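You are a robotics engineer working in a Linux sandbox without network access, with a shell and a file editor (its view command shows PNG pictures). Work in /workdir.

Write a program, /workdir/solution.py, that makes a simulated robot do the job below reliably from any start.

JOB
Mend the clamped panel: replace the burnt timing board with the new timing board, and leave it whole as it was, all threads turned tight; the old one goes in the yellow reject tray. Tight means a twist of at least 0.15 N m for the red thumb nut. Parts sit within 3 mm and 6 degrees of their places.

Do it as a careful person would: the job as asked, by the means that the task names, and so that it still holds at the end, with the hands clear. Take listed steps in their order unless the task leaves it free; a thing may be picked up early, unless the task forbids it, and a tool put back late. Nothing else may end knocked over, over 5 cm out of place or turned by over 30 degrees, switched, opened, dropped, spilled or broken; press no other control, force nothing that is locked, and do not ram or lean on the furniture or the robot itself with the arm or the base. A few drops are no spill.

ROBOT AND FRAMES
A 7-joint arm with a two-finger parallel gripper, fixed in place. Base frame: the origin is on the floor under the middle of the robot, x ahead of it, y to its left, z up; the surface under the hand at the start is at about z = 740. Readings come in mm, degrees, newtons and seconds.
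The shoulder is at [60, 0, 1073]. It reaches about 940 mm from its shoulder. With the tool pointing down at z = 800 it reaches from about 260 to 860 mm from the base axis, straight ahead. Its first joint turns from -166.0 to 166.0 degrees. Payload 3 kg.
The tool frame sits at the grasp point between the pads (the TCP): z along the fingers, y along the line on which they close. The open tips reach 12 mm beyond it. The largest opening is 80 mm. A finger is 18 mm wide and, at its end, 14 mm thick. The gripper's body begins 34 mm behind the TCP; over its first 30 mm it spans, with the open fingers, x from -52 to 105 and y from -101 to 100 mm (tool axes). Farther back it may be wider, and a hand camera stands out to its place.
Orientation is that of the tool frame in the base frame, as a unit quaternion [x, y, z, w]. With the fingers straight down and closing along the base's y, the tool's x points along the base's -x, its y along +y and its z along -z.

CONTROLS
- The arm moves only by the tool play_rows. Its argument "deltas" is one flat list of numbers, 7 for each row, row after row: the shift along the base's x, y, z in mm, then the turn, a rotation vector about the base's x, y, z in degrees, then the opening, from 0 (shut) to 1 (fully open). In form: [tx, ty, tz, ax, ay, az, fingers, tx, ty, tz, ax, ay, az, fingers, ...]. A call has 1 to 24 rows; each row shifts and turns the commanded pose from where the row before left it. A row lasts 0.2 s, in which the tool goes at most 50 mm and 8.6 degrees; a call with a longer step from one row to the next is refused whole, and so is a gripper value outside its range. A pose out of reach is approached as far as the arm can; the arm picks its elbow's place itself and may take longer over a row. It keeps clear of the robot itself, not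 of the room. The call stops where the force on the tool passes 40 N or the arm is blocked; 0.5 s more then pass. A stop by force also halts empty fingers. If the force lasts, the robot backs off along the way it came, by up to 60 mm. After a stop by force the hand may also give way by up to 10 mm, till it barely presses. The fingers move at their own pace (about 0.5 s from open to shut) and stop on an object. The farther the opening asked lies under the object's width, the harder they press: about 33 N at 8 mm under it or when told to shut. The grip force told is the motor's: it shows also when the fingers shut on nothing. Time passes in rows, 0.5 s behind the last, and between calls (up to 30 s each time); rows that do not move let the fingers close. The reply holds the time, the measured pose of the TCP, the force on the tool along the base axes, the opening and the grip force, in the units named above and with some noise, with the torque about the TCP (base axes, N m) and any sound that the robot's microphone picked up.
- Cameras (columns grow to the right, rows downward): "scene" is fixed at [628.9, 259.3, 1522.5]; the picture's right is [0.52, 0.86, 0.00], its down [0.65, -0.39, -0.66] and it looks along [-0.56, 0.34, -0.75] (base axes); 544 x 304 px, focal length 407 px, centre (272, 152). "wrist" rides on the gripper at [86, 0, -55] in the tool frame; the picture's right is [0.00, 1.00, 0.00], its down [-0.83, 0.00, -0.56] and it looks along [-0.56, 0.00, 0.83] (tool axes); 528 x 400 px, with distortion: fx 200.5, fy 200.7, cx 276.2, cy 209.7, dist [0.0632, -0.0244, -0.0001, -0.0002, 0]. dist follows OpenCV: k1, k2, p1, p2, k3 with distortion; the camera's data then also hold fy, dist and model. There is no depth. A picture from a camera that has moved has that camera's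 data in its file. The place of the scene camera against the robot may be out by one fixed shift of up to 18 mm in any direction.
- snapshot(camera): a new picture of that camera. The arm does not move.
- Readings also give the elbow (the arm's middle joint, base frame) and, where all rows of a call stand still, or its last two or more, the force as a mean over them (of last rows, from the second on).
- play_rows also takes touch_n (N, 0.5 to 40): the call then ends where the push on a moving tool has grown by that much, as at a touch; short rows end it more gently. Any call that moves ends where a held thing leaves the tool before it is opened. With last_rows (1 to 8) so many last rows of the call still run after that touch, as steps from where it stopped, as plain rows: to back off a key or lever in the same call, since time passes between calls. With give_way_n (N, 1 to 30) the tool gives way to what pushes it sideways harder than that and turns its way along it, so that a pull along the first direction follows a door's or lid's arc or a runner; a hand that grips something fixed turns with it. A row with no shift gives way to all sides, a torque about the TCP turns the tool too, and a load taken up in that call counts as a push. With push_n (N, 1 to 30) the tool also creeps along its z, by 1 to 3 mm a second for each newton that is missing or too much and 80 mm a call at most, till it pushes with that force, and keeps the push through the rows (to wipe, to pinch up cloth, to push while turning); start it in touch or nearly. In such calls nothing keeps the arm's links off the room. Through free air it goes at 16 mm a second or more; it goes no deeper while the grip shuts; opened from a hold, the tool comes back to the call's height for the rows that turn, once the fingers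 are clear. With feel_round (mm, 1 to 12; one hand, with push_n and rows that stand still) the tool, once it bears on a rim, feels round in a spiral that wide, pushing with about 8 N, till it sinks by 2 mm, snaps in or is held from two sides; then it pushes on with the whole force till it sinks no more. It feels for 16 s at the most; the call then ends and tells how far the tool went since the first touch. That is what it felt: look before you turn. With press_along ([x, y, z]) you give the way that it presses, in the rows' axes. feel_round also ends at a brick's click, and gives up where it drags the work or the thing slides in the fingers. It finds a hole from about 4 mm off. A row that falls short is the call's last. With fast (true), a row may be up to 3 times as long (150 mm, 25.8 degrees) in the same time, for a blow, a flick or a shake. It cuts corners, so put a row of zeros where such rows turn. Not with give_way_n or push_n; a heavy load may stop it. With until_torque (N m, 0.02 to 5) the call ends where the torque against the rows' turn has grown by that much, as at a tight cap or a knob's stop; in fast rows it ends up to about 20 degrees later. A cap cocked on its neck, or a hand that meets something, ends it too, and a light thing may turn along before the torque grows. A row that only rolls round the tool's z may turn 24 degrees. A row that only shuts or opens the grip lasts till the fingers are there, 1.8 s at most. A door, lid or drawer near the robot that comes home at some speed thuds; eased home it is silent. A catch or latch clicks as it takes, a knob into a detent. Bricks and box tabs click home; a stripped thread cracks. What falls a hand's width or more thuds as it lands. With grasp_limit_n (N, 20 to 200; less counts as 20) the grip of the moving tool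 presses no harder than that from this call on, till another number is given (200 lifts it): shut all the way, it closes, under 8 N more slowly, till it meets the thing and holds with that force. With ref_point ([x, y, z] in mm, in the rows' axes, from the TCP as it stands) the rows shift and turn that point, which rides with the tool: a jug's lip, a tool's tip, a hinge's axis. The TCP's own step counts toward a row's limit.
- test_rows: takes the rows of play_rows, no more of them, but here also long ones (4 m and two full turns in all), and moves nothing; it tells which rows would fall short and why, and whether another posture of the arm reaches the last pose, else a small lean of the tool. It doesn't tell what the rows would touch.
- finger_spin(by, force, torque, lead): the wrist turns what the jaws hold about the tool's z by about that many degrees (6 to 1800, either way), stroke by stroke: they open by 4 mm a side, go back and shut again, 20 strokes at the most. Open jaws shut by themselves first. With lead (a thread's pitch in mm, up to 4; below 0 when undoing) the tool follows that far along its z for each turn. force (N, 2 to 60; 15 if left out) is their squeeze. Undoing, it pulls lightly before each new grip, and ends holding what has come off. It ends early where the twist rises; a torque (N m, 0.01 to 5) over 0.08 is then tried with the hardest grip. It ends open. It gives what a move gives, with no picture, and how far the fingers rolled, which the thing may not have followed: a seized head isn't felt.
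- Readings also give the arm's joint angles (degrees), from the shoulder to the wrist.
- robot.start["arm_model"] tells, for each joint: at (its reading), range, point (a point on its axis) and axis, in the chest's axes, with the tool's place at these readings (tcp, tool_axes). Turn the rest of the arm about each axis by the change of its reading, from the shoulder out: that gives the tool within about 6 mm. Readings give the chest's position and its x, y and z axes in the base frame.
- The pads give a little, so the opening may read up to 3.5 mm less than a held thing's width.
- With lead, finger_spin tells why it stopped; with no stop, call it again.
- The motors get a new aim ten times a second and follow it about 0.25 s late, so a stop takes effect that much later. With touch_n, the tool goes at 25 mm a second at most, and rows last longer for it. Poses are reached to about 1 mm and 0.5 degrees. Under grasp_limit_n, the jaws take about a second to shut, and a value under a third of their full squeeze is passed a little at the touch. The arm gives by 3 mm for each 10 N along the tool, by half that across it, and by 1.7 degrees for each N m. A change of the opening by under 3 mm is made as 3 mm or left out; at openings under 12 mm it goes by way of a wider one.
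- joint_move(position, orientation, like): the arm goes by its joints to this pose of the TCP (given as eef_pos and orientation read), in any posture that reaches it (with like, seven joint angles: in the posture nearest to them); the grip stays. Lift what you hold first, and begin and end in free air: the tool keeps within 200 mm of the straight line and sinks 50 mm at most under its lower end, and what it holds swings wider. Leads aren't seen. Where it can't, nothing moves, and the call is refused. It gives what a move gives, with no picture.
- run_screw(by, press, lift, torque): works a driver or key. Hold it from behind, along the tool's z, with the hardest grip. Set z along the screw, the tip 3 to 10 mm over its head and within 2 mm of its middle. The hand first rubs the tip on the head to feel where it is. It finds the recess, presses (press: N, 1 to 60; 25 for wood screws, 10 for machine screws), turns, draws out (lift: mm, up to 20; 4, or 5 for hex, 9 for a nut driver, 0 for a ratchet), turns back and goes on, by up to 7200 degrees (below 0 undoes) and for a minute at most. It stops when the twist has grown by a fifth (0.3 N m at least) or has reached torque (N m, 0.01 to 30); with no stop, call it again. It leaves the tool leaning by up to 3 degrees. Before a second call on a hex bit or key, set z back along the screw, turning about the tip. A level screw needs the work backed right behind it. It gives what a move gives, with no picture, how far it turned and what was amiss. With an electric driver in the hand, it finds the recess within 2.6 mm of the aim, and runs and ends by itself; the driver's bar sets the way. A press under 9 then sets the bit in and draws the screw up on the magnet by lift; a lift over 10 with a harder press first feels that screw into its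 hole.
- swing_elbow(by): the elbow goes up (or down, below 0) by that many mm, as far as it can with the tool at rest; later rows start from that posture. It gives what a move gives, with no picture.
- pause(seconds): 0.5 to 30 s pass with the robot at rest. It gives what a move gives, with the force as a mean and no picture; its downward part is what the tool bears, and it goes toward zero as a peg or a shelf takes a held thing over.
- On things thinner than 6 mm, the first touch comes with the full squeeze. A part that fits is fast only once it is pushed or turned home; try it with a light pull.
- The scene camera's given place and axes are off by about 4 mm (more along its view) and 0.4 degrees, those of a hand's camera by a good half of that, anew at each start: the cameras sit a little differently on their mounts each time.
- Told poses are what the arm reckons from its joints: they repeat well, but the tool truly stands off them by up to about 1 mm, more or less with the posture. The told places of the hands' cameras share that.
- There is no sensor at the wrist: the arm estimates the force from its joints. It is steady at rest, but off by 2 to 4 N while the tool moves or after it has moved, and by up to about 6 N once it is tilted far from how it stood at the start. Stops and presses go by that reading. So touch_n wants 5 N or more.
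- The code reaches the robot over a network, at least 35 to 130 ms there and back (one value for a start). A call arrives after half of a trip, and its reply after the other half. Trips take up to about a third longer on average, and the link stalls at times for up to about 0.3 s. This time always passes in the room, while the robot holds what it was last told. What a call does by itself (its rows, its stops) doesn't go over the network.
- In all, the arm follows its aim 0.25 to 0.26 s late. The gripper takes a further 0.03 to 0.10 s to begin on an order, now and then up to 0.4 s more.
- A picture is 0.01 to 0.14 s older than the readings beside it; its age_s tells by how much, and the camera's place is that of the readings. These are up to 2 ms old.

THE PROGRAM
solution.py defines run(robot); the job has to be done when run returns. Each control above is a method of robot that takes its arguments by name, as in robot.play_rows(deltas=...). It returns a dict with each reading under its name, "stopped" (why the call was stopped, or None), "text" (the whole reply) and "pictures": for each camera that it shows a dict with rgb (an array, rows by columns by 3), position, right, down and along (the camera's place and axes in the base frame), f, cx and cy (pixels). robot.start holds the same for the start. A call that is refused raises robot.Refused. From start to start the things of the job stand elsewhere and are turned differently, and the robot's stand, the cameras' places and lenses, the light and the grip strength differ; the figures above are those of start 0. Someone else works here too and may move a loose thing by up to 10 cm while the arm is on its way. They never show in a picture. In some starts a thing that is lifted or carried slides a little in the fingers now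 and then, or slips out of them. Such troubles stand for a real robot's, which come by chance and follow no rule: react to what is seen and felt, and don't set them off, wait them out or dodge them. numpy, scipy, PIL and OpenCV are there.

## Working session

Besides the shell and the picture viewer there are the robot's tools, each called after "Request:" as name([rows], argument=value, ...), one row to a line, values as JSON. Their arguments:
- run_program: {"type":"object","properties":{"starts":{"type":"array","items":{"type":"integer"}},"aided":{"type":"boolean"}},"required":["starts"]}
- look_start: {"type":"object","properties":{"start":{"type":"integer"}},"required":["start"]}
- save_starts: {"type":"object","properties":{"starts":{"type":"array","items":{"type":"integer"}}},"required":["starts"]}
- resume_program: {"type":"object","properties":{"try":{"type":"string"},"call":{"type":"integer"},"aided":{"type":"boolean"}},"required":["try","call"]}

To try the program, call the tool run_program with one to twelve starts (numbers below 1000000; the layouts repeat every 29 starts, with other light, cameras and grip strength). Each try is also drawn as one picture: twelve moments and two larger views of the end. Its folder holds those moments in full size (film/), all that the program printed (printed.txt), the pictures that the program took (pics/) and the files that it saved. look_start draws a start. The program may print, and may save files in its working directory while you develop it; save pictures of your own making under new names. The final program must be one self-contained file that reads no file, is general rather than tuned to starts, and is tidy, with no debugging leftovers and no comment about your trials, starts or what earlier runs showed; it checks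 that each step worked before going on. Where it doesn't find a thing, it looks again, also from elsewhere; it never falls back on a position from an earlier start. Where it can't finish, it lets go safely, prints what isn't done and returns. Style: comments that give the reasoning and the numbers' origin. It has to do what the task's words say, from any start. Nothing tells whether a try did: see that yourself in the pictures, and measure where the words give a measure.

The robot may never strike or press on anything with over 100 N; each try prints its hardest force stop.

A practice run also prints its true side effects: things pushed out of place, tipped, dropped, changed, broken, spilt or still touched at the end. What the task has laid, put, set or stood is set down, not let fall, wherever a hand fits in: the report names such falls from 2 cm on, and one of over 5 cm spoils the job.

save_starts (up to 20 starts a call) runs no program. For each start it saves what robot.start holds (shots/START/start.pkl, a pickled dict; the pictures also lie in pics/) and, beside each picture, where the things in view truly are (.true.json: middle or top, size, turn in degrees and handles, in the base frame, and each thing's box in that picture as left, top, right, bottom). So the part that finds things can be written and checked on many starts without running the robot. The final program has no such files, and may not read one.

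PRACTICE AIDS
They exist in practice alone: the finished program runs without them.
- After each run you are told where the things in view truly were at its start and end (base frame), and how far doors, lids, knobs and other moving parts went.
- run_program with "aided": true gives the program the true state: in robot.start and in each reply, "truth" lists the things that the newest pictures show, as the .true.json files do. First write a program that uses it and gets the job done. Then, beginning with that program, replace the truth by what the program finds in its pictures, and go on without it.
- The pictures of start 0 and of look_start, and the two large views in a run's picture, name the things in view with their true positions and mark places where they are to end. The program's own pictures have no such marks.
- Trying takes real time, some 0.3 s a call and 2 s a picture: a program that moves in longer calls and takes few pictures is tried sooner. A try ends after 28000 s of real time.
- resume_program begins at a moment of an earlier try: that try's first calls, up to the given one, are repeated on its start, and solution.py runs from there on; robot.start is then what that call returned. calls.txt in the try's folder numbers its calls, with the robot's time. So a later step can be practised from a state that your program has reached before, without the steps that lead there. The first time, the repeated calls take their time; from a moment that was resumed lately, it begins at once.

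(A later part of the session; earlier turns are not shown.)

```bash
cd /workdir; cat src/d_cell.py
```

```text
# ---------------------------------------------------------------- seeing

BENCH_Z = 740.0      # as told; the panel's survey measures it
CARRY_HEIGHT = 38.0  # over the bench: clears the parked cover (32 mm), and a slip falls little
OWN_COLOUR = 0.25    # least share of a part in its colour; the burnt board has only 0.4
WRONG_WAY_UP = 0.05  # by how much a part has to fit better on its top or rim, since most land upright
AREA_MIDDLE, AREA = (0, -190, 0), (330, 90, 2.0)  # the bench before the panel: half sizes and the map's cell
# How a fallen part may lie: higher or lower than thought (mm), rolled or pitched (degrees).
LIES = [(0, 0, 0), (14, 0, 0), (-14, 0, 0), (5, 0, 16), (5, 0, -16), (5, 22, 0), (5, -22, 0)]


def guess_panel(view):
    """The best match of a picture's coloured spots with the clamps, nuts and strip: (score, frame)."""
    def spots(colour, height):
        mask = (coloured(view.rgb, colour) & (view.clear > 0)).astype(np.uint8)
        _, _, stats, centres = cv2.connectedComponentsWithStats(mask)
        areas = stats[:, cv2.CC_STAT_AREA]
        largest = [i for i in np.argsort(-areas) if i and areas[i] > 4][:25]
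        return view.on_level(centres[largest], BENCH_Z + height) @ [1, 1j, 0]

    # Places are complex numbers here, so that a turn and a scale make one factor.
    orange, red, green = spots("orange", 18), spots("red", 58), spots("green", 32)
    clamps = np.array(CLAMPS) @ [1, 1j]
    marks = [(clamps, orange), (STUD_X * np.array(SIDES), red), (84 * np.array(SIDES) - 55j, green)]
    best = (0.0, None)
    for first, second in itertools.permutations(orange, 2):
        for one, other in itertools.combinations(clamps, 2):
            factor = (second - first) / (other - one)
            if not 0.88 < abs(factor) < 1.12:
                continue
            origin = first - factor * one
            misses = np.concatenate([abs((origin + factor * model)[:, None] - seen).min(1)
                                     for model, seen in marks if len(seen)])
            score = np.sum(np.clip(1.3 - misses / 25, 0, 1))
            if score > best[0]:
                best = (score, pose(origin.real, origin.imag, BENCH_Z, np.angle(factor, deg=True)))
    return best


class Cell:
    """The robot with what it knows of the bench: the panel's frame and the loose parts."""

    def __init__(self, robot, parts):
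        self.robot, self.arm, self.parts = robot, Arm(robot), parts
        self.camera_in_tool = inverse(self.arm.tool) @ camera_of(robot.start["pictures"]["wrist"])
        self.mount = np.zeros(6)
        self.panel = None
        self.bare = None     # a map of where the bench is bare
        self.held = None     # the part in the fingers,
        self.grasp = None    # how it was taken,
        self.in_hand = None  # and its frame in the tool's
        self.as_taken = self.as_seen = None  # that frame at the grasp: as planned, and as the camera had it

    def look(self):
        """A picture from the hand. Its place is taken from the tool's pose, since the place told
        with it stands half a millimetre off that, and it is the tool that has to get to things."""
        picture, tool = self.robot.snapshot(camera="wrist")["pictures"]["wrist"], self.arm.tool
        return View(picture, tool @ self.camera_in_tool, self.mount, tool, self.arm.width)

    def over(self, x, y, z, yaw=FRONT):
        """The tool pointing down at a place in the panel's frame; the camera is on the side `yaw`."""
        return self.panel @ pose(x, y, z, yaw) @ DOWN

    # ------------------------------------------------------------ room

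    def ground(self, points, margin, without=()):
        """The height of the highest known thing within `margin` of each point."""
        heights = np.full(len(points), self.panel[2, 3])
        things = [(part.frame, part.blocks) for part in self.parts
                  if part.frame is not None and part is not self.held and part not in without]
        for frame, blocks in [(self.panel, PANEL_BLOCKS)] + things:
            local = place(inverse(pose(*frame[:3, 3], yaw_of(frame))), points)[:, :2]
            for block in blocks:
                near = np.all(abs(local - block[:2]) < np.divide(block[2:4], 2) + margin, 1)
                heights[near] = np.maximum(heights[near], place(frame, corners(block))[:, 2].max())
        return heights

    def clearance(self, tool, opening, margin=1.5, without=()):
        """How far the hand in that pose is over everything else."""
        points = place(tool, hand_points(opening))
        return np.min(points[:, 2] - self.ground(points, margin, without))

    def raised(self, tool):
        """That pose, lifted as far as is needed for the hand and its load to move about there."""
        points = hand_points(self.arm.width if self.held else max(self.arm.width, self.arm.opening))
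        if self.held:
            points = np.vstack([points, place(self.in_hand, self.held.points())])
        points = place(tool, points)
        floor = np.maximum(self.ground(points, 14) + 6, self.panel[2, 3] + CARRY_HEIGHT)
        return lifted(tool, max(0, np.max(floor - points[:, 2])))

    def travel(self, target):
        """Goes up, across as low as is clear, and down to the target."""
        arm = self.arm
        pace = 25.0 if self.held else 42.0
        for _ in range(3):
            way = arm.way_to(target, 0.8 * pace)
            heights = np.array([self.raised(frame)[2, 3] for frame in way])
            # Each step is as high as its neighbours need, which covers the stretch between them.
            heights = np.max([heights, np.r_[heights[1:], 0], np.r_[0, heights[:-1]]], 0)
            for frame, height in zip(way, heights):
                frame[2, 3] = height
            first = [way[0], None] if heights[0] > arm.aim[2, 3] + 1 else []
            last = [None, target] if heights[-1] > target[2, 3] + 1 else []
            if not arm.follow(first + way[1:] + last + [None], pace):
                return
            arm.shift(25)
            if arm.wrist_turned_over():
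                arm.get_ready()
        raise Mishap("the arm didn't get there")

    def look_from(self, tool):
        self.travel(self.raised(self.arm.within_reach(tool)))
        return self.look()

    # ------------------------------------------------------------ the panel

    def search_views(self):
        """Pictures of the room: those of the start, then from the hand, turned and swung round."""
        arm = self.arm
        scene = self.robot.start["pictures"]["scene"]
        yield View(scene, camera_of(scene))
        yield self.look()
        x, y, z = arm.tool[:3, 3]
        for swing in (0, 40, -40):
            for turn in (0, 60, -60):
                outward = np.degrees(np.arctan2(y, x)) + 180 + turn
                tool = pose(yaw=swing) @ pose(x, y, max(z, BENCH_Z + 320), outward) @ DOWN
                arm.follow(arm.way_to(tool, 40))
                yield self.look()

    def find_panel(self, outlines):
        """Finds the panel by its colours and makes sure of it from close by."""
        arm = self.arm
        arm.get_ready()
        for view in self.search_views():
            score, self.panel = guess_panel(view)
            if score < 4.2:  # of 8 marks; two of them match by construction
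                continue
            # Across at the present height, since nothing is known of the bench yet.
            height = max(arm.aim[2, 3] - BENCH_Z, 260)
            arm.follow(arm.way_to(arm.within_reach(self.over(0, -110, height)), 40))
            score, self.panel = guess_panel(self.look())
            if score < 5.5:
                continue
            view = self.look_from(self.over(0, -60, 180))
            score, self.panel = guess_panel(view)
            if score >= 5.5:
                self.panel, share, _ = fit([view], outlines, self.panel, (8, 8, 8, 0.3, 0.3, 3), (10, 7, 4, 3))
                if share > 0.4:
                    return view
            arm.shift(height - 180, 45)
        raise GiveUp("the panel wasn't found")

    def survey(self, outlines, first_view):
        """Fits the panel and the hand camera's mount together. Views from half a turn round tell
        the one from the other, except in height: a touch on the heat sink settles that."""
        spots = [(-15, -25, 115, -135), (0, -10, 105, -90), (10, -20, 115, -45), (20, -15, 110, 0),
                 (15, 0, 120, 45)]
        views = [first_view] + [self.look_from(self.over(*spot)) for spot in spots]
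        self.panel, share, self.mount = fit(views, outlines, self.panel, (5, 5, 5, 0.1, 0.1, 1),
                                            (8, 8, 6, 4, 3, 2.5), (2, 2, 2, 0.3, 0.3, 0.3))
        if share < 0.45:
            raise Mishap("the panel doesn't look as it should")
        # The camera's height scatters by 2.5 mm, so 15 mm either way cover any mount.
        expected = self.over(0, -12, SINK_TOP + FINGER_TIP)
        self.arm.opening = 0
        self.travel(lifted(expected, 20))
        error = self.arm.feel(expected, 18, 1.5)
        if abs(error) > 15:
            raise Mishap("the cover isn't where it was seen")
        self.panel[2, 3] += error
        self.mount[:3] += views[-1].told[2, :3] * error
        self.arm.shift(15)
        self.arm.opening = 40

    def map_bench(self):
        """Looks where the bench before the panel is bare. What is hidden stays as it was last seen."""
        view = self.look_from(self.over(0, -125, 190))
        for part in self.parts:
            view.blank(place(self.frame_of(part), part.corners()))
        area = self.panel @ pose(*AREA_MIDDLE)
        rgb, seen = view.from_above(area, *AREA)
        points = place(area, grid(*AREA)).reshape(-1, 3)
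        seen &= self.ground(points, 3).reshape(seen.shape) <= self.panel[2, 3]
        seen = cv2.erode(seen.astype(np.uint8), np.ones((5, 5), np.uint8)) > 0
        # Bare bench has the colour of the strip just before the panel, in light or shade, and
        # hangs together with it; the bench's edge and all things on it differ.
        x, y, _ = np.moveaxis(grid(*AREA) + AREA_MIDDLE, -1, 0)
        strip = (abs(x) < 120) & (y > -150) & (y < -100)
        if self.bare is None:
            self.bare = strip
        sample = seen & self.bare
        if not sample.any():
            return
        rgb = cv2.GaussianBlur(rgb, (0, 0), 0.8)
        value = rgb.sum(-1)
        shares = rgb / (value[..., None] + 1)
        bare = ((abs(shares - np.median(shares[sample], 0)).max(-1) < 0.025)
                & (value > 0.3 * np.median(value[sample])))
        bare = np.where(seen, bare, self.bare).astype(np.uint8)
        bare = cv2.morphologyEx(bare, cv2.MORPH_OPEN, np.ones((3, 3), np.uint8))
        labels = cv2.connectedComponents(bare, connectivity=4)[1]
        self.bare = (bare > 0) & np.isin(labels, labels[strip])

    # ------------------------------------------------------------ loose parts

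    def frame_of(self, part):
        return self.arm.tool @ self.in_hand if part is self.held else part.frame

    def without_lookalikes(self, view, part):
        """The picture with all other known things of the part's colour blanked."""
        colour, search = part.patch[0], copy.copy(view)
        search.clear = view.clear.copy()
        for other in self.parts:
            if other is not part and other.frame is not None and other.patch[0] == colour:
                search.blank(place(other.frame, other.corners()))
        for block in PANEL_COLOURS.get(colour, []):
            search.blank(place(self.panel, corners(block, block[4] - 8)))
        return search

    def guesses(self, search, part, radius):
        """Frames from which to look for a part: round each patch of its colour and size."""
        colour, middle, length, width, direction = part.patch
        for patch in patches(search, pose(*place(part.frame, middle)), colour, length, width, radius, 3):
            sight = search.camera[:3, 3] - patch[:3, 3]
            lies = [moved(patch, np.r_[rise * sight / sight[2], patch[:3, :2] @ lean]) for rise, *lean in LIES]
            for lie in [fit_silhouette(search, patch, colour, length, width)] + lies if part.grasps else [patch]:
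                for turn in (0, 90, 180, 270)[:part.period // 90 or 1]:
                    if turn % 180 == 0 or length < 1.5 * width:
                        yield lie @ pose(yaw=turn - direction) @ pose(*-np.array(middle))

    def colour_share(self, view, search, part, frame):
        """How much of a part in that frame has its colour, of what the picture shows of it."""
        colour, middle, length, width, direction = part.patch
        plane = frame @ pose(*middle, direction)
        rgb, own = search.from_above(plane, length, length, 1.0)
        inside = np.all(abs(grid(length, length, 1.0)[..., :2]) < (length / 2, width / 2), -1)
        inside &= view.from_above(plane, length, length, 1.0)[1]
        return np.sum(coloured(rgb, colour) & own & inside) / (inside.sum() + 1)

    def matches(self, view, part, radius):
        """Scores and frames of a part's shape in one picture, at its last known place or within `radius`
        of it. Edges alone can be another thing's, so what lies within them has to have the part's colour."""
        search = self.without_lookalikes(view, part)
        fits = []

        def try_out(guess, *options):
            """Notes a fit from this guess; tells whether it shows the part clearly where it is expected."""
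            frame, share, _ = fit([view], part.outlines, guess, *options)
            expected = not part.astray and np.linalg.norm(between(part.frame, frame)[:3]) < 6
            if (share < (POOR_FIT if expected else GOOD_FIT)
                    or place(frame, part.points())[:, 2].mean() < self.panel[2, 3] - 8
                    or self.colour_share(view, search, part, frame) < OWN_COLOUR):
                return False
            # A lean can soak up a poor edge, the more easily the smaller the part, so it counts against a fit.
            fits.append((share - 0.3 * tilt_of(frame) / part.patch[2], frame))
            return expected and share > GOOD_FIT + 0.05

        for guess in [part.frame] + ([] if part.home is None else [self.panel @ part.home]):
            if try_out(guess, (4, 4, 1.5, 0.7, 0.7, 5)):
                return fits[-1:]
        # What is never taken up can't have fallen: it stands level on the bench.
        slack = (8, 8, 8, 8, 8, 10) if part.grasps else (8, 8, 0.5, 0.2, 0.2, 10)
        for guess in self.guesses(search, part, radius):
            try_out(guess, slack, (9, 6, 4, 2.5) if part.grasps else (16, 9, 6, 4, 2.5))
        return fits

    def recognise(self, view, part, radius):
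        """A part's frame in one picture, or None. One that has fallen may lie any way up."""
        if self.held and self.held is not part:
            view.blank(place(self.frame_of(self.held), self.held.corners()))
        found = [(-np.inf, part.shape, None)]
        for shape in part.shapes if part.astray else [part.shape]:
            part.shape = shape
            for score, frame in self.matches(view, part, radius):
                # A wrong shape mostly fits only where it would reach 4 to 8 mm into what it lies on.
                points = place(frame, part.points())
                sunk = np.clip(np.median(self.ground(points, 0, [part]) - points[:, 2]), 0, 8)
                found.append((score - 0.02 * sunk - WRONG_WAY_UP * bool(shape.topple), shape, frame))
        _, part.shape, frame = max(found, key=lambda match: match[0])
        return frame

    def tool_on(self, part, grasp, turn):
        """The tool's pose for a grasp. A lean within the fit's scatter is left to the pads, but
        fingertips that are set down on a part have to be square to it."""
        upright = pose(yaw=yaw_of(part.frame if part.period else self.panel))[:3, :3]
        if tilt_of(part.frame) > (1.5 if grasp.by_touch else 10 if part.small else 5):
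            upright = Rotation.align_vectors(part.frame[:3, 2], [0, 0, 1])[0].as_matrix() @ upright
        tool = pose(yaw=turn) @ grasp.tool
        tool[:3, 3] = place(part.frame, tool[:3, 3])
        tool[:3, :3] = upright @ tool[:3, :3]
        return tool

    def best_grasp(self, part):
        """The best way to take a part as it lies: the grasp and the tool's pose. Costs are in degrees
        of the hand's turn from its usual side; a mm of overlap with other things is as bad as a rank."""
        ways = []
        for grasp, turn in itertools.product(part.grasps, range(0, 360, part.period or 15)):
            tool = self.tool_on(part, grasp, turn)
            room = min(self.clearance(tool @ pose(z=-back), grasp.opening, without=[part]) for back in (0, 10))
            failures = sum(np.linalg.norm(tool[:3, 3] - other[:3, 3]) < 5 and tool[:3, 2] @ other[:3, 2] > 0.99
                           and abs(wrap(yaw_of(tool) - yaw_of(other), 180)) < 35 for other in part.failed)
            facing = yaw_of(tool) - yaw_of(self.panel)
            off = abs(wrap(facing - part.facing)) + 0.3 * abs(wrap(facing - FRONT))
            cost = off + 250 * (grasp.rank + max(0, -room - 1) + 3 * failures) + 20 * self.arm.strain(tool)
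            ways.append((cost, grasp, tool))
        return min(ways, key=lambda way: way[0])[1:]

    def vantage(self, part, height):
        """A pose from which the camera looks nearly straight down on a part, past the fingers."""
        yaw = yaw_of(self.best_grasp(part)[1]) if part.grasps else yaw_of(self.panel) + part.facing
        return pose(*place(part.frame, part.patch[1]), yaw) @ pose(-42, 0, height) @ DOWN

    def locate(self, part):
        """Finds a part anew from close by; where it isn't there, from higher up and from the sides."""
        close = 30 + 0.45 * part.patch[2]
        searches = [(0, 0, 0, 120), (150, 0, 0, 200), (150, -60, 110, 260), (150, -60, -110, 260),
                    (230, 90, 0, 320)]
        for height, x, y, radius in searches[part.astray:]:
            if height:
                frame = self.recognise(self.look_from(self.vantage(part, height) @ pose(x, y)), part, radius)
                if frame is None:
                    continue
                part.frame = frame
            for _ in range(3):
                view = self.look_from(self.vantage(part, close))
                frame = self.recognise(view, part, 120)
                if frame is None:
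                    break
                shift, part.frame = part.apart(part.frame, frame), frame
                if shift < 15:
                    part.astray = False
                    return view
        raise GiveUp(f"the {part.name} wasn't found")


# ---------------------------------------------------------------- handling

class Handler(Cell):
    """Takes parts up and lays them down."""

    def pick(self, part, first):
        """Takes a part from where it was found in the picture `first`, and lifts it clear."""
        arm = self.arm
        part.astray = True  # should this fail, it is looked for afresh
        # A second picture from just over it gives its height and lean, and shows it is still there.
        tool = self.go_over(part)[2]
        second = self.look()
        frame = fit([first, second], part.outlines, part.frame, (3, 3, 3, 4, 4, 3), (6, 4, 2.5))[0]
        if fit([second], part.outlines, frame, (1.5, 1.5, 1.5, 1, 1, 2), (4, 2.5))[1] < POOR_FIT:
            part.failed.append(tool)  # or it lies in the hand's shade, and shows better from another side
            raise Mishap(f"the {part.name} has moved")
        part.frame = frame
        grasp, near, tool = self.go_over(part)
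        arm.settle(near)
        part.failed.append(tool)
        if arm.feel(tool, 4 * grasp.by_touch, 1.5 if grasp.by_touch else 3, tool[:3, 2]) > 2.5:
            raise Mishap("the fingers came down on something")
        if grasp.by_touch:
            arm.follow([arm.aim @ pose(z=-0.4)])
        self.close_on(part, grasp)
        part.failed, part.astray = [], False
        self.draw_off()

    def go_over(self, part):
        """Brings the open hand over a part. Gives the grasp, the pose in which the fingertips are
        5 mm over the part, and the pose in which it is taken."""
        grasp, tool = self.best_grasp(part)
        near = tool @ pose(z=grasp.tool[2, 3] - part.top - FINGER_TIP - 5)
        way = between(self.arm.aim, self.raised(near))
        if grasp.opening != self.arm.opening or abs(way).max() > 4:
            self.arm.opening = grasp.opening
            self.travel(self.raised(near))
        return grasp, near, tool

    def close_on(self, part, grasp):
        """Shuts the fingers, and notes how the part sits in them."""
        arm = self.arm
        offset = place(inverse(arm.tool), part.frame[:3, 3])
        arm.fingers(0)
        if abs(arm.width - grasp.width) > 2.6:
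            raise Mishap(f"the fingers shut at {arm.width:.0f} mm")
        arm.held_width = grasp.width
        self.held, self.grasp = part, grasp
        self.as_taken = inverse(grasp.tool)  # the pads have squared it
        self.as_taken[[0, 2], 3] = offset[[0, 2]]
        self.in_hand = self.as_taken.copy()
        self.as_seen, _ = self.see_held(self.look())
        # Seen from the hand, a small part's lean and its place along the line of sight are vague.
        # There the view from above counts, and later pictures only show whether it has slid.
        if part.small:
            self.in_hand[1, 3] = self.as_seen[1, 3]
        else:
            self.in_hand = self.as_seen

    def see_held(self, view):
        """The held part's frame in the tool's as a picture has it, and the share of its outline met.
        Each fit starts from the grasp, since fits that build on each other drift."""
        slack = (1.5, 1.5, 0.5, 1, 1, 2) if self.held.small else (3, 3, 3, 5, 5, 5)
        seen, share, _ = fit([view], self.held.outlines, view.tool @ self.as_taken, slack, (9, 6, 4, 2.5))
        return inverse(view.tool) @ seen, share

    def draw_off(self):
        """Lifts the held part straight up, clear of the studs or sockets."""
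        arm = self.arm
        height = self.raised(arm.aim)[2, 3]
        if all(arm.shift(height - arm.aim[2, 3], 4, touch_n=14) for _ in range(4)):
            self.let_go()
            raise Mishap("the part is stuck")

    def check_hold(self):
        """Looks how the held part sits now. Gives the picture, and how far the part may be from
        where it is thought to be in the hand (mm). A large part's slide is measured and allowed for."""
        view = self.look()
        seen, share = self.see_held(view)
        if share < POOR_FIT:
            return view, np.inf
        if not self.held.small:
            self.in_hand = self.as_seen = seen
        return view, self.held.apart(seen, self.as_seen)

    def tool_for(self, frame):
        """The tool's pose that brings the held part to a frame; a round part leaves the turn free."""
        if not self.held.period:
            return frame @ DOWN @ pose(*-self.in_hand[:3, 3])
        tools = [frame @ pose(yaw=turn) @ inverse(self.in_hand) for turn in range(0, 360, self.held.period)]
        return min(tools, key=lambda tool: abs(wrap(yaw_of(tool) - yaw_of(frame @ self.grasp.tool))))

    def let_go(self, opening=None):
        """Opens, and rises straight up from the part."""
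        arm, part = self.arm, self.held
        part.frame = arm.tool @ self.in_hand
        arm.fingers(opening or self.grasp.opening)
        self.held = None
        arm.shift(part.top + FINGER_TIP - self.grasp.tool[2, 3] + 20)

    def set_down(self, frame, early=8.0):
        """Lays the held part at a level frame; false where it bears more than `early` mm too soon."""
        tool = self.tool_for(frame)
        self.travel(self.raised(tool))
        if self.arm.feel(tool, 6, 4) > early:
            self.arm.shift(15)
            return False
        self.let_go()
        return True

    def free_spots(self, part, away_from=None):
        """Up to three frames on the bare bench with room for a part and the fingers."""
        self.map_bench()
        area, cells, cell = self.panel @ pose(*AREA_MIDDLE), grid(*AREA), AREA[2]
        heights = self.ground(place(area, cells).reshape(-1, 3), 3, [part]).reshape(self.bare.shape)
        bare = np.uint8(self.bare & (heights <= self.panel[2, 3]))
        if away_from:  # the open fingers need 40 mm round that part's middle
            bare &= np.linalg.norm(place(inverse(away_from.frame) @ area, cells), axis=-1) > 40
        grasp = self.grasp if self.held else self.best_grasp(part)[0]
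        hand = hand_points(grasp.opening)
        fingers, body = (place(grasp.tool, hand[which]) for which in (hand[:, 2] > -10, hand[:, 2] <= -10))
        spots = []
        for facing in sorted((FRONT, RIGHT), key=lambda side: side != part.facing):
            # The part with the open fingers, and 7 mm round them, has to lie on bare bench.
            turn = pose(yaw=facing - yaw_of(grasp.tool))
            outline = place(turn, np.vstack([part.points(), fingers]))[:, :2]
            low, high = outline.min(0) - 7, outline.max(0) + 7
            size, anchor = np.ceil((high - low) / cell).astype(int), (-low / cell).astype(int)
            fits = cv2.erode(bare, np.ones(size[::-1], np.uint8), anchor=anchor.tolist(), borderValue=0)
            places = cells[fits > 0]
            wish = np.subtract((*part.parking, 0), AREA_MIDDLE)
            for x, y, _ in places[np.argsort(np.linalg.norm(places - wish, axis=1))]:
                frame = area @ pose(x, y) @ turn
                if any(np.linalg.norm(frame[:3, 3] - spot[:3, 3]) < 35 for spot in spots):
                    continue
                points = place(frame, body)
                if np.all(points[:, 2] > self.ground(points, 5, [part])) and self.arm.strain(frame @ grasp.tool) < 1:
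                    spots.append(frame)
                    if len(spots) == 3:
                        return spots
        return spots

    def park(self, spots):
        """Lays the held part on one of these spots. One that hangs askew touches down sooner."""
        name = self.held.name
        if not any(self.set_down(spot, early) for early in (8, 20) for spot in spots):
            raise GiveUp(f"the {name} can't be laid down")

    def room_for(self, part, away_from=None):
        spots = self.free_spots(part, away_from)
        if not spots:
            raise GiveUp(f"there is no room to lay the {part.name} down")
        return spots

    def on_bench(self, part):
        """Whether a part lies flat on the bench."""
        return part.frame[2, 3] < self.panel[2, 3] + 3 and tilt_of(part.frame) < 6

    def fetch(self, part, view):
        """Picks a part up. Others that leave the fingers no way to it are moved aside first."""
        for other in self.parts:
            grasp, tool = self.best_grasp(part)
            alone = [third for third in self.parts if third is not other]
            if (other is not part and other.grasps and self.on_bench(other)
                    and self.clearance(tool, grasp.opening, without=alone)
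                    < min(-1, self.clearance(tool, grasp.opening, without=self.parts))):
                spots = self.free_spots(other, part)
                if spots:
                    self.pick(other, self.locate(other))
                    self.park(spots)
                view = self.locate(part)
        self.pick(part, view)
        if part.topple:
            self.turn_over(*part.topple)
            raise Mishap(f"the {part.name} lay the wrong way up")

    def turn_over(self, overhang, height):
        """Lets the held part topple over the front edge of the panel's base, where the bench is clearest.
        The hand can't turn it over itself: its body meets the bench at a lean of 40 degrees."""
        part, zone = self.held, net((-35, 35), (-65, -10), (0, 0), 5)
        x = min(range(60, -61, -20), key=lambda x: self.ground(place(self.panel @ pose(x, PANEL_EDGE), zone), 0).sum())
        turn = FRONT - yaw_of(self.grasp.tool)
        tool = self.panel @ pose(x, PANEL_EDGE - overhang, PANEL_TOP + height, turn) @ self.grasp.tool
        self.travel(self.raised(tool))
        self.arm.feel(tool)
        self.let_go(self.grasp.width + 14)
        part.frame, part.astray = self.panel @ pose(x, PANEL_EDGE - 28), True
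```

```bash
cd /workdir; cat src/e_job.py
```

```text
# ---------------------------------------------------------------- the job

PITCH = 0.8     # mm a turn, of the studs' thread
STROKE = 90.0   # degrees; farther round, a finger would meet the heat sink
LEAD_IN = 5.0   # mm over its seat, where a nut rests on the thread's start
THREAD = 24     # strokes from there to the seat
TIGHT = 0.25    # N m: the 0.15 that are asked, and 0.1 for the scatter of the measure
COVER_LEAN = 3.0  # degrees
POSTURE = (0.5, 0.5, 0.3, 0.05, 0.05, 0.15)  # how far the panel seems to move with the arm's posture


class Repair(Handler):
    """Takes the panel apart and builds it up again round the new board.

    Each step starts from where the parts were last seen, so it can be begun again after a mishap.
    """

    def __init__(self, robot):
        # The small parts wait off the large parts' ways, so that nothing can fall on them.
        self.nuts = [thumb_nut("right thumb nut", 1, (-40, -226)), thumb_nut("left thumb nut", -1, (-100, -226))]
        self.links = [cable_link("right cable link", 1, (18, -165)), cable_link("left cable link", -1, (58, -165))]
        self.cover, self.tray, self.rest = shield_cover(), reject_tray(), board_rest()
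        self.old_board = timing_board("burnt timing board", "green", FRONT)
        self.new_board = timing_board("new timing board", "blue", RIGHT)
        others = [self.cover, self.tray, self.rest, self.old_board, self.new_board]
        super().__init__(robot, self.nuts + self.links + others)

    def steps(self):
        return ([("find the panel and the parts", self.take_stock)]
                + [(f"take off the {nut.name}", partial(self.remove_nut, nut)) for nut in self.nuts]
                + [(f"take off the {part.name}", partial(self.remove, part)) for part in [self.cover] + self.links]
                + [("lay the burnt board in the reject tray", self.reject_board),
                   ("fit the new timing board", self.fit_board)]
                + [(f"plug in the {link.name}", partial(self.fit_link, link)) for link in self.links[::-1]]
                + [("put the shield cover on", self.fit_cover)]
                + [(f"tighten the {nut.name}", partial(self.fit_nut, nut)) for nut in self.nuts[::-1]])

    def take_stock(self):
        outlines = PANEL_OUTLINES + [ring(STUD_X * side, 0, 64, 12.5, "red", 24, wall=None) for side in SIDES]
        view = self.find_panel(outlines)
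        for part in self.nuts + [self.cover]:
            part.frame = self.panel @ part.home
        self.survey(outlines, view)
        for part in self.nuts + self.links + [self.cover, self.old_board]:
            part.frame = self.seat(part)
        self.discover(self.new_board, self.rest.top)
        self.rest.frame = pose(*self.new_board.frame[:2, 3], self.panel[2, 3], yaw_of(self.new_board.frame))
        self.discover(self.tray, 0)

    def discover(self, part, height):
        """Looks for a part on the bench round the panel."""
        for x, y in ((170, -140), (300, -140), (-170, -140), (0, -200), (-300, -140)):
            view = self.look_from(self.over(x, y, 210))
            part.frame = self.panel @ pose(x, y + 60, height)
            part.frame = self.recognise(view, part, 280)
            if part.frame is not None:
                return
        raise GiveUp(f"the {part.name} wasn't found")

    def seat(self, part):
        """How a part lies in its place. Till the nuts press it down, the cover leans to the front."""
        return self.panel @ moved(part.home, [0, 0, 0, COVER_LEAN * (part is self.cover), 0, 0])

    def seated(self, part):
        """Within the 3 mm that are asked. The cover may also lie level, which lifts its edge by 3 more."""
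        return part.apart(part.frame, self.seat(part)) < (6 if part is self.cover else 3)

    # ------------------------------------------------------------ turning a nut

    def on_stud(self, nut):
        x, y, z = place(inverse(self.panel @ nut.home), nut.frame[:3, 3])
        return np.hypot(x, y) < 2.5 and z < LEAD_IN + 3 and tilt_of(nut.frame) < 8

    def reach_for(self, nut, way):
        """Sets the open fingers round a nut on its stud, for a stroke (way 1 undoes, -1 does up)."""
        arm, grasp = self.arm, nut.grasps[0]
        rise = np.clip(nut.frame[2, 3] - (self.panel @ nut.home)[2, 3], 0, LEAD_IN)
        tool = self.panel @ nut.home @ pose(0, 0, rise, -way * STROKE / 2) @ grasp.tool
        arm.opening = grasp.opening
        self.travel(lifted(tool, 20))
        arm.settle(lifted(tool, 20))
        if arm.feel(tool) > 2.5:
            raise Mishap("the fingers came down on something")
        self.held, self.grasp, self.in_hand = nut, grasp, inverse(grasp.tool)

    def stroke(self, way, rows=4, angle=STROKE, **options):
        """Shuts on the nut and turns it, following its thread. Tells whether the turn was stopped."""
        arm = self.arm
        arm.held_width = None
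        row = np.array([0, 0, PITCH / 360, 0, 0, 1]) * way * angle / rows
        stopped = arm.play([STILL] + [row] * rows, [0] * (rows + 1), **options)
        if abs(arm.width - self.grasp.width) > 3:
            raise Mishap("the nut isn't between the fingers")
        return stopped

    def stroke_back(self, way):
        """Opens and rolls the hand back to the start of a stroke."""
        turn = wrap(yaw_of(self.panel) - way * STROKE / 2 - yaw_of(self.arm.aim))
        self.arm.play([STILL] + [[0, 0, 0, 0, 0, turn / 4]] * 4, [self.grasp.opening] * 5)

    def is_tight(self):
        """Turns the nut on bit by bit, and measures the twist that it bears after each bit.

        The torque reading has an offset that changes with every move of the arm, so it is read
        once more with the fingers open. The bits cover more than one of the rim's flats (45
        degrees), since the pads pass on little twist just after they have slipped over a corner.
        """
        arm = self.arm
        for _ in range(6):
            self.stroke(-1, 3, 12)
            gripping = arm.reply["wrist_torque"][2]
            arm.fingers(self.grasp.opening)
            if gripping - arm.reply["wrist_torque"][2] >= TIGHT:
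                return True
        return False

    def comes_loose(self):
        """A light pull: 3 mm up make 10 N at the most, and a nut on its thread doesn't follow."""
        arm = self.arm
        height = arm.tool[2, 3]
        arm.play([[0, 0, 1.5, 0, 0, 0]] * 2 + [STILL] * 2)
        if arm.tool[2, 3] - height > 1.8:
            return True
        arm.shift(-3)
        return False

    # ------------------------------------------------------------ taking apart

    def remove(self, part):
        if not self.on_bench(part):
            spots = self.room_for(part)
            self.fetch(part, self.locate(part))
            self.park(spots)

    def remove_nut(self, nut):
        if not self.on_stud(nut):
            return self.remove(nut)
        spots = self.room_for(nut)
        self.reach_for(nut, 1)
        for count in range(2 * THREAD):
            self.stroke(1)
            if count % 4 == 0 and self.comes_loose():
                break
            self.stroke_back(1)
        else:
            self.let_go()
            raise GiveUp(f"the {nut.name} doesn't come off")
        nut.frame = self.arm.tool @ self.in_hand
        self.close_on(nut, self.grasp)
        self.draw_off()
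        self.park(spots)

    def in_tray(self):
        local = place(inverse(self.tray.frame) @ self.old_board.frame, self.old_board.corners())
        return bool(np.all(abs(local[:, :2]) < (56, 78)) and local[:, 2].max() < 20)

    def tray_spot(self):
        """Where the held board is laid: lengthwise in the tray's middle, if the arm reaches that."""
        floor = pose(*self.tray.frame[:2, 3], self.panel[2, 3] + 4, yaw_of(self.tray.frame))
        options = []
        for aside, turn in itertools.product((0, -15, 15), (90, 270)):
            spot = floor @ pose(aside, 0, 0, turn) @ pose(0, 10)
            tool = self.tool_for(spot)
            off = abs(wrap(yaw_of(tool) - yaw_of(self.panel) + 20))
            options.append((self.arm.strain(tool) + 0.2 * abs(aside) + 0.01 * off, spot))
        return min(options, key=lambda option: option[0])[1]

    def reject_board(self):
        board, tray = self.old_board, self.tray
        self.locate(tray)
        if self.in_tray():
            return
        self.fetch(board, self.locate(board))
        # It leaves the studs' tips by the shortest way, to the front, and is turned only over the tray:
        # lengthwise it would fit into the gap beside the panel.
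        if self.seated(board):
            self.travel(self.raised(self.tool_for(self.panel @ pose(0, -50) @ board.home)))
        unturned = self.tool_for(pose(*self.tray_spot()[:3, 3], yaw_of(board.frame)))
        self.travel(self.raised(self.arm.within_reach(unturned)))
        for attempt in range(5):
            self.travel(self.raised(self.tool_for(self.tray_spot())))
            # The tray is loose too, so it is looked at once more from over it.
            before = tray.frame
            if self.recognise(self.check_hold()[0], tray, 0) is None:
                tray.astray = True
                self.locate(tray)
            if tray.apart(before, tray.frame) < 10 and self.set_down(self.tray_spot(), 8 + 2 * attempt):
                break
        else:
            raise Mishap("the burnt board doesn't go into the tray")
        self.locate(board)
        if not self.in_tray():
            raise Mishap("the burnt board doesn't lie in the tray")

    # ------------------------------------------------------------ building up

    def line_up(self, home, height):
        """Holds the part that high over its place. The part and the panel are taken from one and
        the same picture, so that the arm's own errors drop out. Gives the tool's pose at home."""
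        part = self.held
        self.travel(lifted(self.tool_for(self.panel @ home), height))
        view, doubt = self.check_hold()
        if doubt > 2:  # the fit changes by up to 1.8 mm with what lies behind the part
            raise Mishap(f"the {part.name} has slid in the fingers")
        view.blank(place(view.tool @ self.in_hand, part.corners()))
        return self.tool_for(fit([view], PANEL_OUTLINES, self.panel, POSTURE, (4, 2.5))[0] @ home)

    def insert(self, home, height, spread, goes_in):
        """Tries the held part at its place, and then `spread` mm off it all round."""
        arm = self.arm
        if self.grasp.rank >= MAKESHIFT:
            raise Mishap(f"the {self.held.name} has to be laid down and taken squarely")
        ring_of_tries = [spread * np.exp(1j * np.radians(angle)) for angle in (0, 180, 60, 240, 120, 300)]
        for offset in [0j] + ring_of_tries:
            tool = moved(self.line_up(home, height), [offset.real, offset.imag, 0, 0, 0, 0])
            arm.settle(lifted(tool, height))
            if goes_in(tool):
                return
            arm.shift(tool[2, 3] + height - arm.aim[2, 3], 4)
        raise Mishap(f"the {self.held.name} doesn't go in")

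    def sinks(self, depth):
        """The test for a part that goes over the studs: it comes within `depth` of its place."""
        return lambda tool: self.arm.feel(tool, 5) < depth

    def snaps(self, tool):
        """The test for a link: it snaps into its sockets under a straight push."""
        arm = self.arm
        arm.sounds = ""
        if arm.feel(tool, 3, 1.5) < 4 and "snap" not in arm.sounds:
            arm.play([[0, 0, -0.5, 0, 0, 0]] * 24, touch_n=22)
        return "snap" in arm.sounds

    def confirm(self, part):
        """Looks whether a part that was just let go sits in its place."""
        part.frame = self.seat(part)
        self.locate(part)
        if not self.seated(part):
            raise Mishap(f"the {part.name} doesn't sit in its place")

    def fit_board(self):
        board = self.new_board
        view = self.locate(board)
        if not self.seated(board):
            self.fetch(board, view)
            # A finger on its edge meets the strip 5 mm early; from there it slides down the studs.
            self.insert(board.home, 35, 1.3, self.sinks(8))
            self.let_go(self.grasp.width + 9)
            self.confirm(board)

    def fit_link(self, link):
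        self.fetch(link, self.locate(link))
        self.insert(link.home, 8, 1.0, self.snaps)
        self.let_go()
        self.confirm(link)

    def fit_cover(self):
        cover = self.cover
        view = self.locate(cover)
        if not self.seated(cover):
            self.fetch(cover, view)
            self.insert(cover.home, 33, 1.3, self.sinks(4))
            self.let_go()
            self.confirm(cover)

    def fit_nut(self, nut):
        arm = self.arm
        view = self.locate(nut)
        if self.on_stud(nut):
            self.reach_for(nut, -1)
        else:
            self.fetch(nut, view)
            self.insert(nut.home @ pose(0, 0, LEAD_IN, STROKE / 2), 12, 1.3, self.sinks(2.5))
            arm.shift(-1.0)  # a light press lets the thread take
        for count in range(2 * THREAD):
            # The last turn is slower, since a stop takes effect late. The reading's wander alone
            # can end a stroke, so a stop is only the sign to measure.
            if self.stroke(-1, 4 if count < THREAD - 3 else 8, until_torque=TIGHT + 0.05):
                self.stroke_back(-1)
                if self.is_tight():
                    break
            self.stroke_back(-1)
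        else:
            raise Mishap(f"the {nut.name} doesn't get tight")
        self.let_go()
        nut.frame = self.panel @ nut.home
        if count < THREAD - 5:
            self.remove_nut(nut)
            raise Mishap(f"the {nut.name} jammed short of its seat")

    # ------------------------------------------------------------ the whole

    def recover(self):
        """After a mishap: lays down what is still held, or gets clear and finds what was lost."""
        arm, part = self.arm, self.held
        if part and arm.held_width and arm.width > 0.5 * arm.held_width:
            spots = [lifted(self.rest.frame, self.rest.top)] if part is self.new_board else self.free_spots(part)
            self.park(spots + [part.frame])  # at worst, back where it was taken from
            return
        if part:
            frame = arm.tool @ self.in_hand
            self.held, part.astray = None, True
            height = np.median(self.ground(place(frame, part.points()), 10, [part]))
            part.frame = pose(*frame[:2, 3], height, yaw_of(frame))
        arm.held_width = None
        if arm.opening == 0 and arm.width > 1.5:
            arm.fingers(arm.width + 10)
        arm.shift(50, 10)
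        arm.opening = 40
        for part in self.parts:
            if part.astray:
                self.locate(part)

    def attempt(self, name, step):
        for count in range(7):
            try:
                if count:
                    self.recover()
                return step()
            except Mishap as mishap:
                print(f"While trying to {name}: {mishap}.")
        raise GiveUp("it went wrong seven times")

    def let_go_safely(self):
        """Lowers what is still held till it bears on something, opens, and rises."""
        arm = self.arm
        arm.held_width = None
        if self.held and arm.width > 1.5:
            arm.feel(self.over(0, 0, FINGER_TIP))
        arm.fingers(arm.width + 10)
        arm.shift(60, 10)

    def carry_out(self):
        steps = self.steps()
        try:
            while steps:
                self.attempt(*steps[0])
                print("Done:", steps.pop(0)[0])
            self.arm.shift(120, 40)
        except (GiveUp, self.robot.Refused) as reason:
            self.let_go_safely()
            print(f"Stopped: {reason}. Not done: " + "; ".join(name for name, _ in steps) + ".")


def run(robot):
    Repair(robot).carry_out()
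```

```bash
cd /workdir; cat dev/f9.py; echo ------; cat dev/f10.py; echo ------; cat dev/log.py; awk 'length>120{print FILENAME": "FNR": "length}' src/*.py; nproc
```

```text
__name__='x'
exec(open('/workdir/dev/fallen.py').read())
import re,collections; __name__='__main__'
# normal 'located' views, searched from a displaced prior; and the discover views
jobs=[]
for d in sorted(glob.glob('/workdir/runs/028_*/log.txt')):
    name=d.split('/')[-2]; t=Try(name)
    L=[(int(m[1]),m[2]) for m in re.finditer(r'\[(\d+) \d+s\] located (.*?) \[',open(d).read())]
    disc=[n for n,V in t.views.items() if V['parts']['shield cover'] is not None and V['parts']['burnt timing board'] is not None and V['parts']['reject tray'] is None]
    L+=[(disc[0],'new timing board'),(disc[-1],'reject tray')]
    for n,part in L:
        V=t.views[n]; T=[x for x in t.truth(n) or [] if key(part) in x['name'] and 'centre' in x and ('tray' not in part or x['size'][2]>15)]
        if T: jobs.append(dict(run=name,n=n,part=part,pic=t.rec[n-1][2]['pictures']['wrist'],V=V,T=T,disc=n in disc))
def two(s):
    rng=np.random.default_rng(s['n']); c=cell_of(s['V']); p=[p for p in c.parts if p.name==s['part']][0]
    if s['disc']: p.frame=c.panel@pose(170,-80,18*(p is c.new_board)); x=s['T'][0]
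    else:
        x=min(s['T'],key=lambda x:np.linalg.norm(p.frame[:3,3]-x['centre'])); p.frame=p.frame@pose(*rng.uniform(-45,45,2),0,rng.uniform(-20,20))
    F=c.recognise(view_of(s),p,280 if s['disc'] else 120)
    if F is None: return None
    return np.linalg.norm(place(F,(p.blocks[0][0],p.blocks[0][1],p.top/2))-x['centre']),tilt_of(F)-x['tilt'],wrap(yaw_of(F)-x['yaw'],p.period) if p.period else 0
from multiprocessing import Pool
R=Pool(2).map(two,jobs); G=collections.defaultdict(list)
for s,r in zip(jobs,R):
    k=s['part'].split()[-1]+('/'+s['part'][:3] if 'board' in s['part'] else '')+(' disc' if s['disc'] else '')
    if r is None or r[0]>4 or abs(r[1])>8 or abs(r[2])>4: print(s['run'],s['n'],k,r and np.round(r,1))
    else: G[k].append(r)
for k,v in G.items(): print(k,len(v),'median',np.median(np.abs(v),0),'max',np.max(np.abs(v),0))
------
__name__='x'
exec(open('/workdir/dev/fallen.py').read())
import re,collections; __name__='__main__'
jobs=[]
for d in sorted(glob.glob('/workdir/runs/028_*/log.txt'))+sorted(glob.glob('/workdir/runs/034_*/log.txt')):
    name=d.split('/')[-2]; t=Try(name); last=None
    for m in re.finditer(r'\[(\d+) \d+s\] (located|holds) (.*?) (\[|g )',open(d).read()):
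        n=int(m[1])
        if m[2]=='located': last=(n,m[3])
        elif last and last[1]==m[3] and ('nut' in m[3] or 'link' in m[3]):
            ns=t.between(last[0],n)
            if len(ns)!=3: continue
            S=[dict(pic=t.rec[k-1][2]['pictures']['wrist'],V=t.views[k]) for k in ns[:2]]
            F=t.views[ns[1]]['parts'][m[3]]
            T=[x for x in t.truth(ns[1]) or [] if key(m[3]) in x['name'] and 'centre' in x]
            if T: jobs.append(dict(run=name,n=ns[0],part=m[3],S=S,F=F,x=min(T,key=lambda x:np.linalg.norm(F[:3,3]-x['centre']))))
def two(s):
    rng=np.random.default_rng(s['n']); c=cell_of(s['S'][0]['V']); p=[p for p in c.parts if p.name==s['part']][0]; x=s['x']
    a,b=[view_of(q) for q in s['S']]; out=[]
    for disp in (0,1):
        p.frame=s['F']@pose(*rng.uniform(-25,25,2),0,rng.uniform(-20,20)) if disp else s['F']; p.astray=bool(disp)
        F=c.recognise(a,p,120)
        if F is None: out+=[99,99]; continue
        F=fit([a,b],p.outlines,F,(3,3,3,6,6,3),(6,4,2.5))[0]
        out+=[np.linalg.norm(place(F,(0,0,p.top/2))-x['centre']),tilt_of(F)-x['tilt']]
    return out
from multiprocessing import Pool
R=Pool(2).map(two,jobs); G=collections.defaultdict(list)
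for s,r in zip(jobs,R):
    if max(r[0],r[2])>3 or max(abs(r[1]),abs(r[3]))>5: print(s['run'],s['n'],s['part'],np.round(r,1))
    else: G[s['part'].split()[-1]].append(r)
for k,v in G.items(): print(k,len(v),'median',np.median(np.abs(v),0),'max',np.max(np.abs(v),0))
------


# ================= development layer =================
import pickle, json, traceback, os
np.set_printoptions(precision=2,suppress=True,linewidth=200)
_L=[]; _REC=[]; _VIEWS={}
def L(*a): _L.append(f"[{len(_REC)} {max([r[2].get('time',0) for r in _REC[-3:]] or [0]):.0f}s] "+' '.join(str(x) for x in a))
def _f(F): return np.r_[F[:3,3],yaw_of(F),tilt_of(F)]
class _Rec:
    def __init__(s,robot,replay=None,upto=0):
        s.r=robot; s.old=[]; s.dir=replay
        if replay:
            d=pickle.load(open(replay+'/rec.pkl','rb')); s.old=d['rec'][:upto]; s.start=d['start']
        else: s.start=robot.start
        s.Refused=robot.Refused
    def __getattr__(s,name):
        def call(**k):
            n=len(_REC)
            if n<len(s.old):
                nm,_,r=s.old[n]
                assert nm==name,(n,nm,name)
                r=dict(r); 
                if r.get('pictures'):
                    r['pictures']={c:dict(p,rgb=cv2.imdecode(p['png'],1)) for c,p in r['pictures'].items()}
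            else:
                k2=_inject(k) if name=='play_rows' else None
                r=getattr(s.r,name)(**(k2 or k))
                if k2: r=dict(r,stopped='injected drop')
            q=dict(r); q['pictures']={c:dict({a:b for a,b in p.items() if a!='rgb'},png=p['png'] if 'png' in p else cv2.imencode('.png',np.ascontiguousarray(p['rgb']))[1]) for c,p in (r.get('pictures') or {}).items()}
            _REC.append((name,k,q))
            if name=='play_rows':
                h=[x for x in r['text'].split('\n') if x.startswith('heard')]
                o={a:b for a,b in k.items() if a!='deltas'}
                if (r['stopped'] and not ('as much as was asked' in r['stopped'] and k.get('touch_n')==TOUCH)) or h or 'out of reach' in r['text']: L('   .',o,'p',r['eef_pos'],'F',r['ft_force'],'Tz',r['wrist_torque'][2],'w',r['grip_width'],(r['stopped'] or '')[:70],h,'OUT OF REACH' if 'out of reach' in r['text'] else '')
            return r
        return call
def _truth(part):
    key={'nut':'red thumb nut','link':'amber cable link','cover':'shield cover'}.get(part.name.split()[-1],part.name)
    for nm,k,r in _REC[::-1]:
        if nm=='snapshot':
            c=place(part.frame if part is not _CELL[0].held else _CELL[0].arm.tool@_CELL[0].in_hand,(part.blocks[0][0],part.blocks[0][1],part.top/2))
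            T=[t for t in r.get('truth') or [] if key in t['name'] and 'centre' in t]
            if not T: return ''
            t=min(T,key=lambda t:np.linalg.norm(c-t['centre'])); return f"| est-true {c-t['centre']} true yaw {t['yaw']} tilt {t.get('tilt')}"
_CELL=[None]
def _wrap(cls,name,after):
    f=getattr(cls,name)
    def g(self,*a,**k):
        r=f(self,*a,**k); after(self,r,*a,**k); return r
    setattr(cls,name,g)
_fit=fit
def fit(views,outlines,frame,slack,*a,**k):
    r=_fit(views,outlines,frame,slack,*a,**k); L('      fit',len(views),'n',len(outlines),outlines[0].tint,'d',between(frame,r[0]),'q %.2f'%r[1]); return r
def _look(s,v): _VIEWS[len(_REC)]=dict(mount=s.mount.copy(),told=v.told,tool=s.arm.tool,w=s.arm.width,panel=s.panel,parts={p.name:(p.frame if p is not s.held or s.in_hand is None else s.arm.tool@s.in_hand) for p in s.parts},held=s.held and s.held.name)
_wrap(Cell,'look',_look)
def _th(s):
    key={'nut':'red thumb nut','link':'amber cable link','cover':'shield cover'}.get(s.held.name.split()[-1],s.held.name)
    T=[t for t in _REC[-1][2].get('truth') or [] if key in t['name'] and 'centre' in t]
    if not T: return ''
    t=min(T,key=lambda t:np.linalg.norm(s.arm.tool[:3,3]-t['centre']))
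    return f"TRUE in hand {place(inverse(s.arm.tool),t['centre']).round(1)} yaw {wrap(t['yaw']-yaw_of(s.arm.tool)):.0f} tilt {t.get('tilt')}"
def _h(F): return np.r_[F[:3,3],wrap(yaw_of(F)),tilt_of(F)].round(1)
_wrap(Cell,'survey',lambda s,r,*a: L('survey panel',_f(s.panel),'mount',s.mount))
_wrap(Cell,'locate',lambda s,r,p: L('located',p.name,_f(inverse(s.panel)@p.frame),_truth(p)))
_wrap(Handler,'close_on',lambda s,r,p,g: L('holds',p.name,'g',g.rank,'touch' if g.by_touch else '','tilt %.0f'%tilt_of(s.arm.tool),'w',s.arm.width,'in',s.in_hand[:3,3].round(1),'sight',_h(s.as_seen),_th(s)))
_wrap(Handler,'check_hold',lambda s,r: L('hold check',s.held.name,'doubt %.1f'%r[1],'sight',_h(s.as_seen),_th(s)))
_wrap(Repair,'line_up',lambda s,r,*a: L('lined up; tool home',_f(r)))
_wrap(Arm,'feel',lambda s,r,*a: L('   feel short %.1f'%r,'p',s.tool[:3,3],'F',s.reply['ft_force']))
_wrap(Handler,'free_spots',lambda s,r,p,*a: L('spots',p.name,[np.round((inverse(s.panel)@x)[:2,3]).tolist() for x in r]))
_print=print
def print(*a): L('>>>',*a); (_print(f'[{len(_REC)}]',*a) if not str(a[0]).startswith('Done') else None)
_wrap(Arm,'take_posture',lambda s,r,h: L('posture',r,s.reply['eef_pos'],s.reply['joint angles'],s.reply['elbow'],s.reply['stopped']))
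_wrap(Arm,'settle',lambda s,r,t: L('   settled',(between(s.tool,t).reshape(2,3)@t[:3,:3]).ravel().round(1),'j3',s.reply['joint angles'][2]))
_wrap(Repair,'is_tight',lambda s,r: L('tight?',r,['%.2f'%(a[2]['wrist_torque'][2]-b[2]['wrist_torque'][2]) for a,b in zip(_REC[-12:],_REC[-11:]) if len(a[1].get('deltas',[]))==28 and len(b[1].get('deltas',[]))==7]))
_wrap(Cell,'map_bench',lambda s,r: _VIEWS[len(_REC)].update(map=True))
_ins=Repair.insert
def _scan(s,home,height,spread,goes_in):
    arm=s.arm; nm=s.held.name; out=[]
    tool=s.line_up(home,height); ax=tool[:3,:3]
    h={'nut':8,'link':7,'cover':31,'board':32}[nm.split()[-1]]
    for u in (0,1):
        for d in (-2.4,-1.6,-.8,0,.8,1.6,2.4):
            T=moved(tool,np.r_[ax[:,u]*d,0,0,0]); arm.settle(lifted(T,h)); e=(arm.tool[:3,3]-tool[:3,3])@ax
            short=arm.feel(lifted(T,max(0,h-12)),0 if h>12 else 2,2)+max(0,h-12)
            out.append('(%.1f %.1f):%.0f'%(e[0],e[1],short)); arm.shift(tool[2,3]+h-arm.aim[2,3],4)
        out.append('|')
    L('SCAN',nm,' '.join(out)); arm.shift(4)
    return _ins(s,home,height,spread,goes_in)
SCAN=False
Repair.insert=lambda *a: (_scan if SCAN else _ins)(*a)
DROP={}; BUDGET={}
_D=dict(budget=None,rng=None,done=set(),step='')
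def _arm_drop(s,r,p,g):
    if _D['rng'] is None: _D['rng']=np.random.default_rng(int(np.asarray(s.robot.start['pictures']['wrist']['rgb'],np.int64).sum()))
    key=(_D['step'],p.name); _D['budget']=None
    if key not in _D['done'] and _D['rng'].random()<DROP.get(p.name.split()[-1],0): _D['budget']=int(_D['rng'].integers(*BUDGET.get(p.name.split()[0],(5,22))))
    _D['done'].add(key)
_wrap(Handler,'close_on',_arm_drop)
_att=Repair.attempt
def _attempt(s,name,step): _D['step']=name; return _att(s,name,step)
Repair.attempt=_attempt
def _inject(k):
    j=_CELL[0]
    if _D['budget'] is None or not j or not j.held or not j.arm.held_width or k.get('touch_n',14)!=14: return None
    R=np.array(k['deltas']).reshape(-1,7); b=_D['budget']
    if b>=len(R): _D['budget']-=len(R); return None
    _D['budget']=None; R=np.vstack([R,np.zeros((2,7))])[:min(b+2,20)]; R[-2:,6]=(j.arm.width+8)/80
    L('INJECT',j.held.name)
    return dict(deltas=np.vstack([R,np.zeros((4,7))]).ravel().tolist())
def _lost(s):
    for nm,k,r in _REC[::-1]:
        if nm=='snapshot':
            L('TRUTH',[(t['name'][-5:],place(inverse(s.panel),t['centre']).round().tolist(),t.get('tilt')) for t in r.get('truth') or [] if any(w in t['name'] for w in ('nut','link','cover','ing board')) and 'leaf' not in t['name'] and 'centre' in t]); return
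_lgs=Repair.let_go_safely
def _lgs2(s): _lost(s); _lgs(s)
Repair.let_go_safely=_lgs2
REPLAY=None
def run(robot):
    rec=_Rec(robot,*REPLAY) if REPLAY else _Rec(robot)
    try:
        job=Repair(rec); _CELL[0]=job; job.carry_out(); _print('end')
    except Exception:
        L(traceback.format_exc()); _print(traceback.format_exc()[-900:])
    finally:
        open('log.txt','w').write('\n'.join(_L)+'\n')
        pickle.dump(dict(start=rec.start,rec=_REC,views=_VIEWS),open('rec.pkl','wb'))
CROSS=False
_init=Repair.__init__
def _init2(s,robot):
    _init(s,robot)
    if CROSS and int(np.asarray(robot.start['pictures']['wrist']['rgb'],np.int64).sum())%2:
        L('>>> While CROSS'); f=s.fit_link
        def g(link):
            if len(link.grasps)==2: link.grasps=link.grasps[1:]
            return f(link)
        s.fit_link=g
Repair.__init__=_init2

CYCLES=0
_steps=Repair.steps
def _steps2(s):
    S=_steps(s)
    if not CYCLES: return S
    def quiet(f):
        def g():
            old=dict(DROP); DROP.clear()
            try: f()
            finally: DROP.update(old)
        return g
    def back_on():
        s.new_board,keep=s.old_board,s.new_board
        try: s.fit_board()
        finally: s.new_board=keep
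    def back_off():
        b=s.new_board; s.fetch(b,s.locate(b)); s.park([lifted(s.rest.frame,s.rest.top)])
    out=S[:6]
    for i in range(CYCLES):
        out+=[(f'reject {i}',s.reject_board)]+([(f'undo reject {i}',quiet(back_on))] if i<CYCLES-1 else [])
    for i in range(CYCLES):
        out+=[(f'fit {i}',s.fit_board)]+([(f'undo fit {i}',quiet(back_off))] if i<CYCLES-1 else [])
    return out+S[8:10]
Repair.steps=_steps2
2
```

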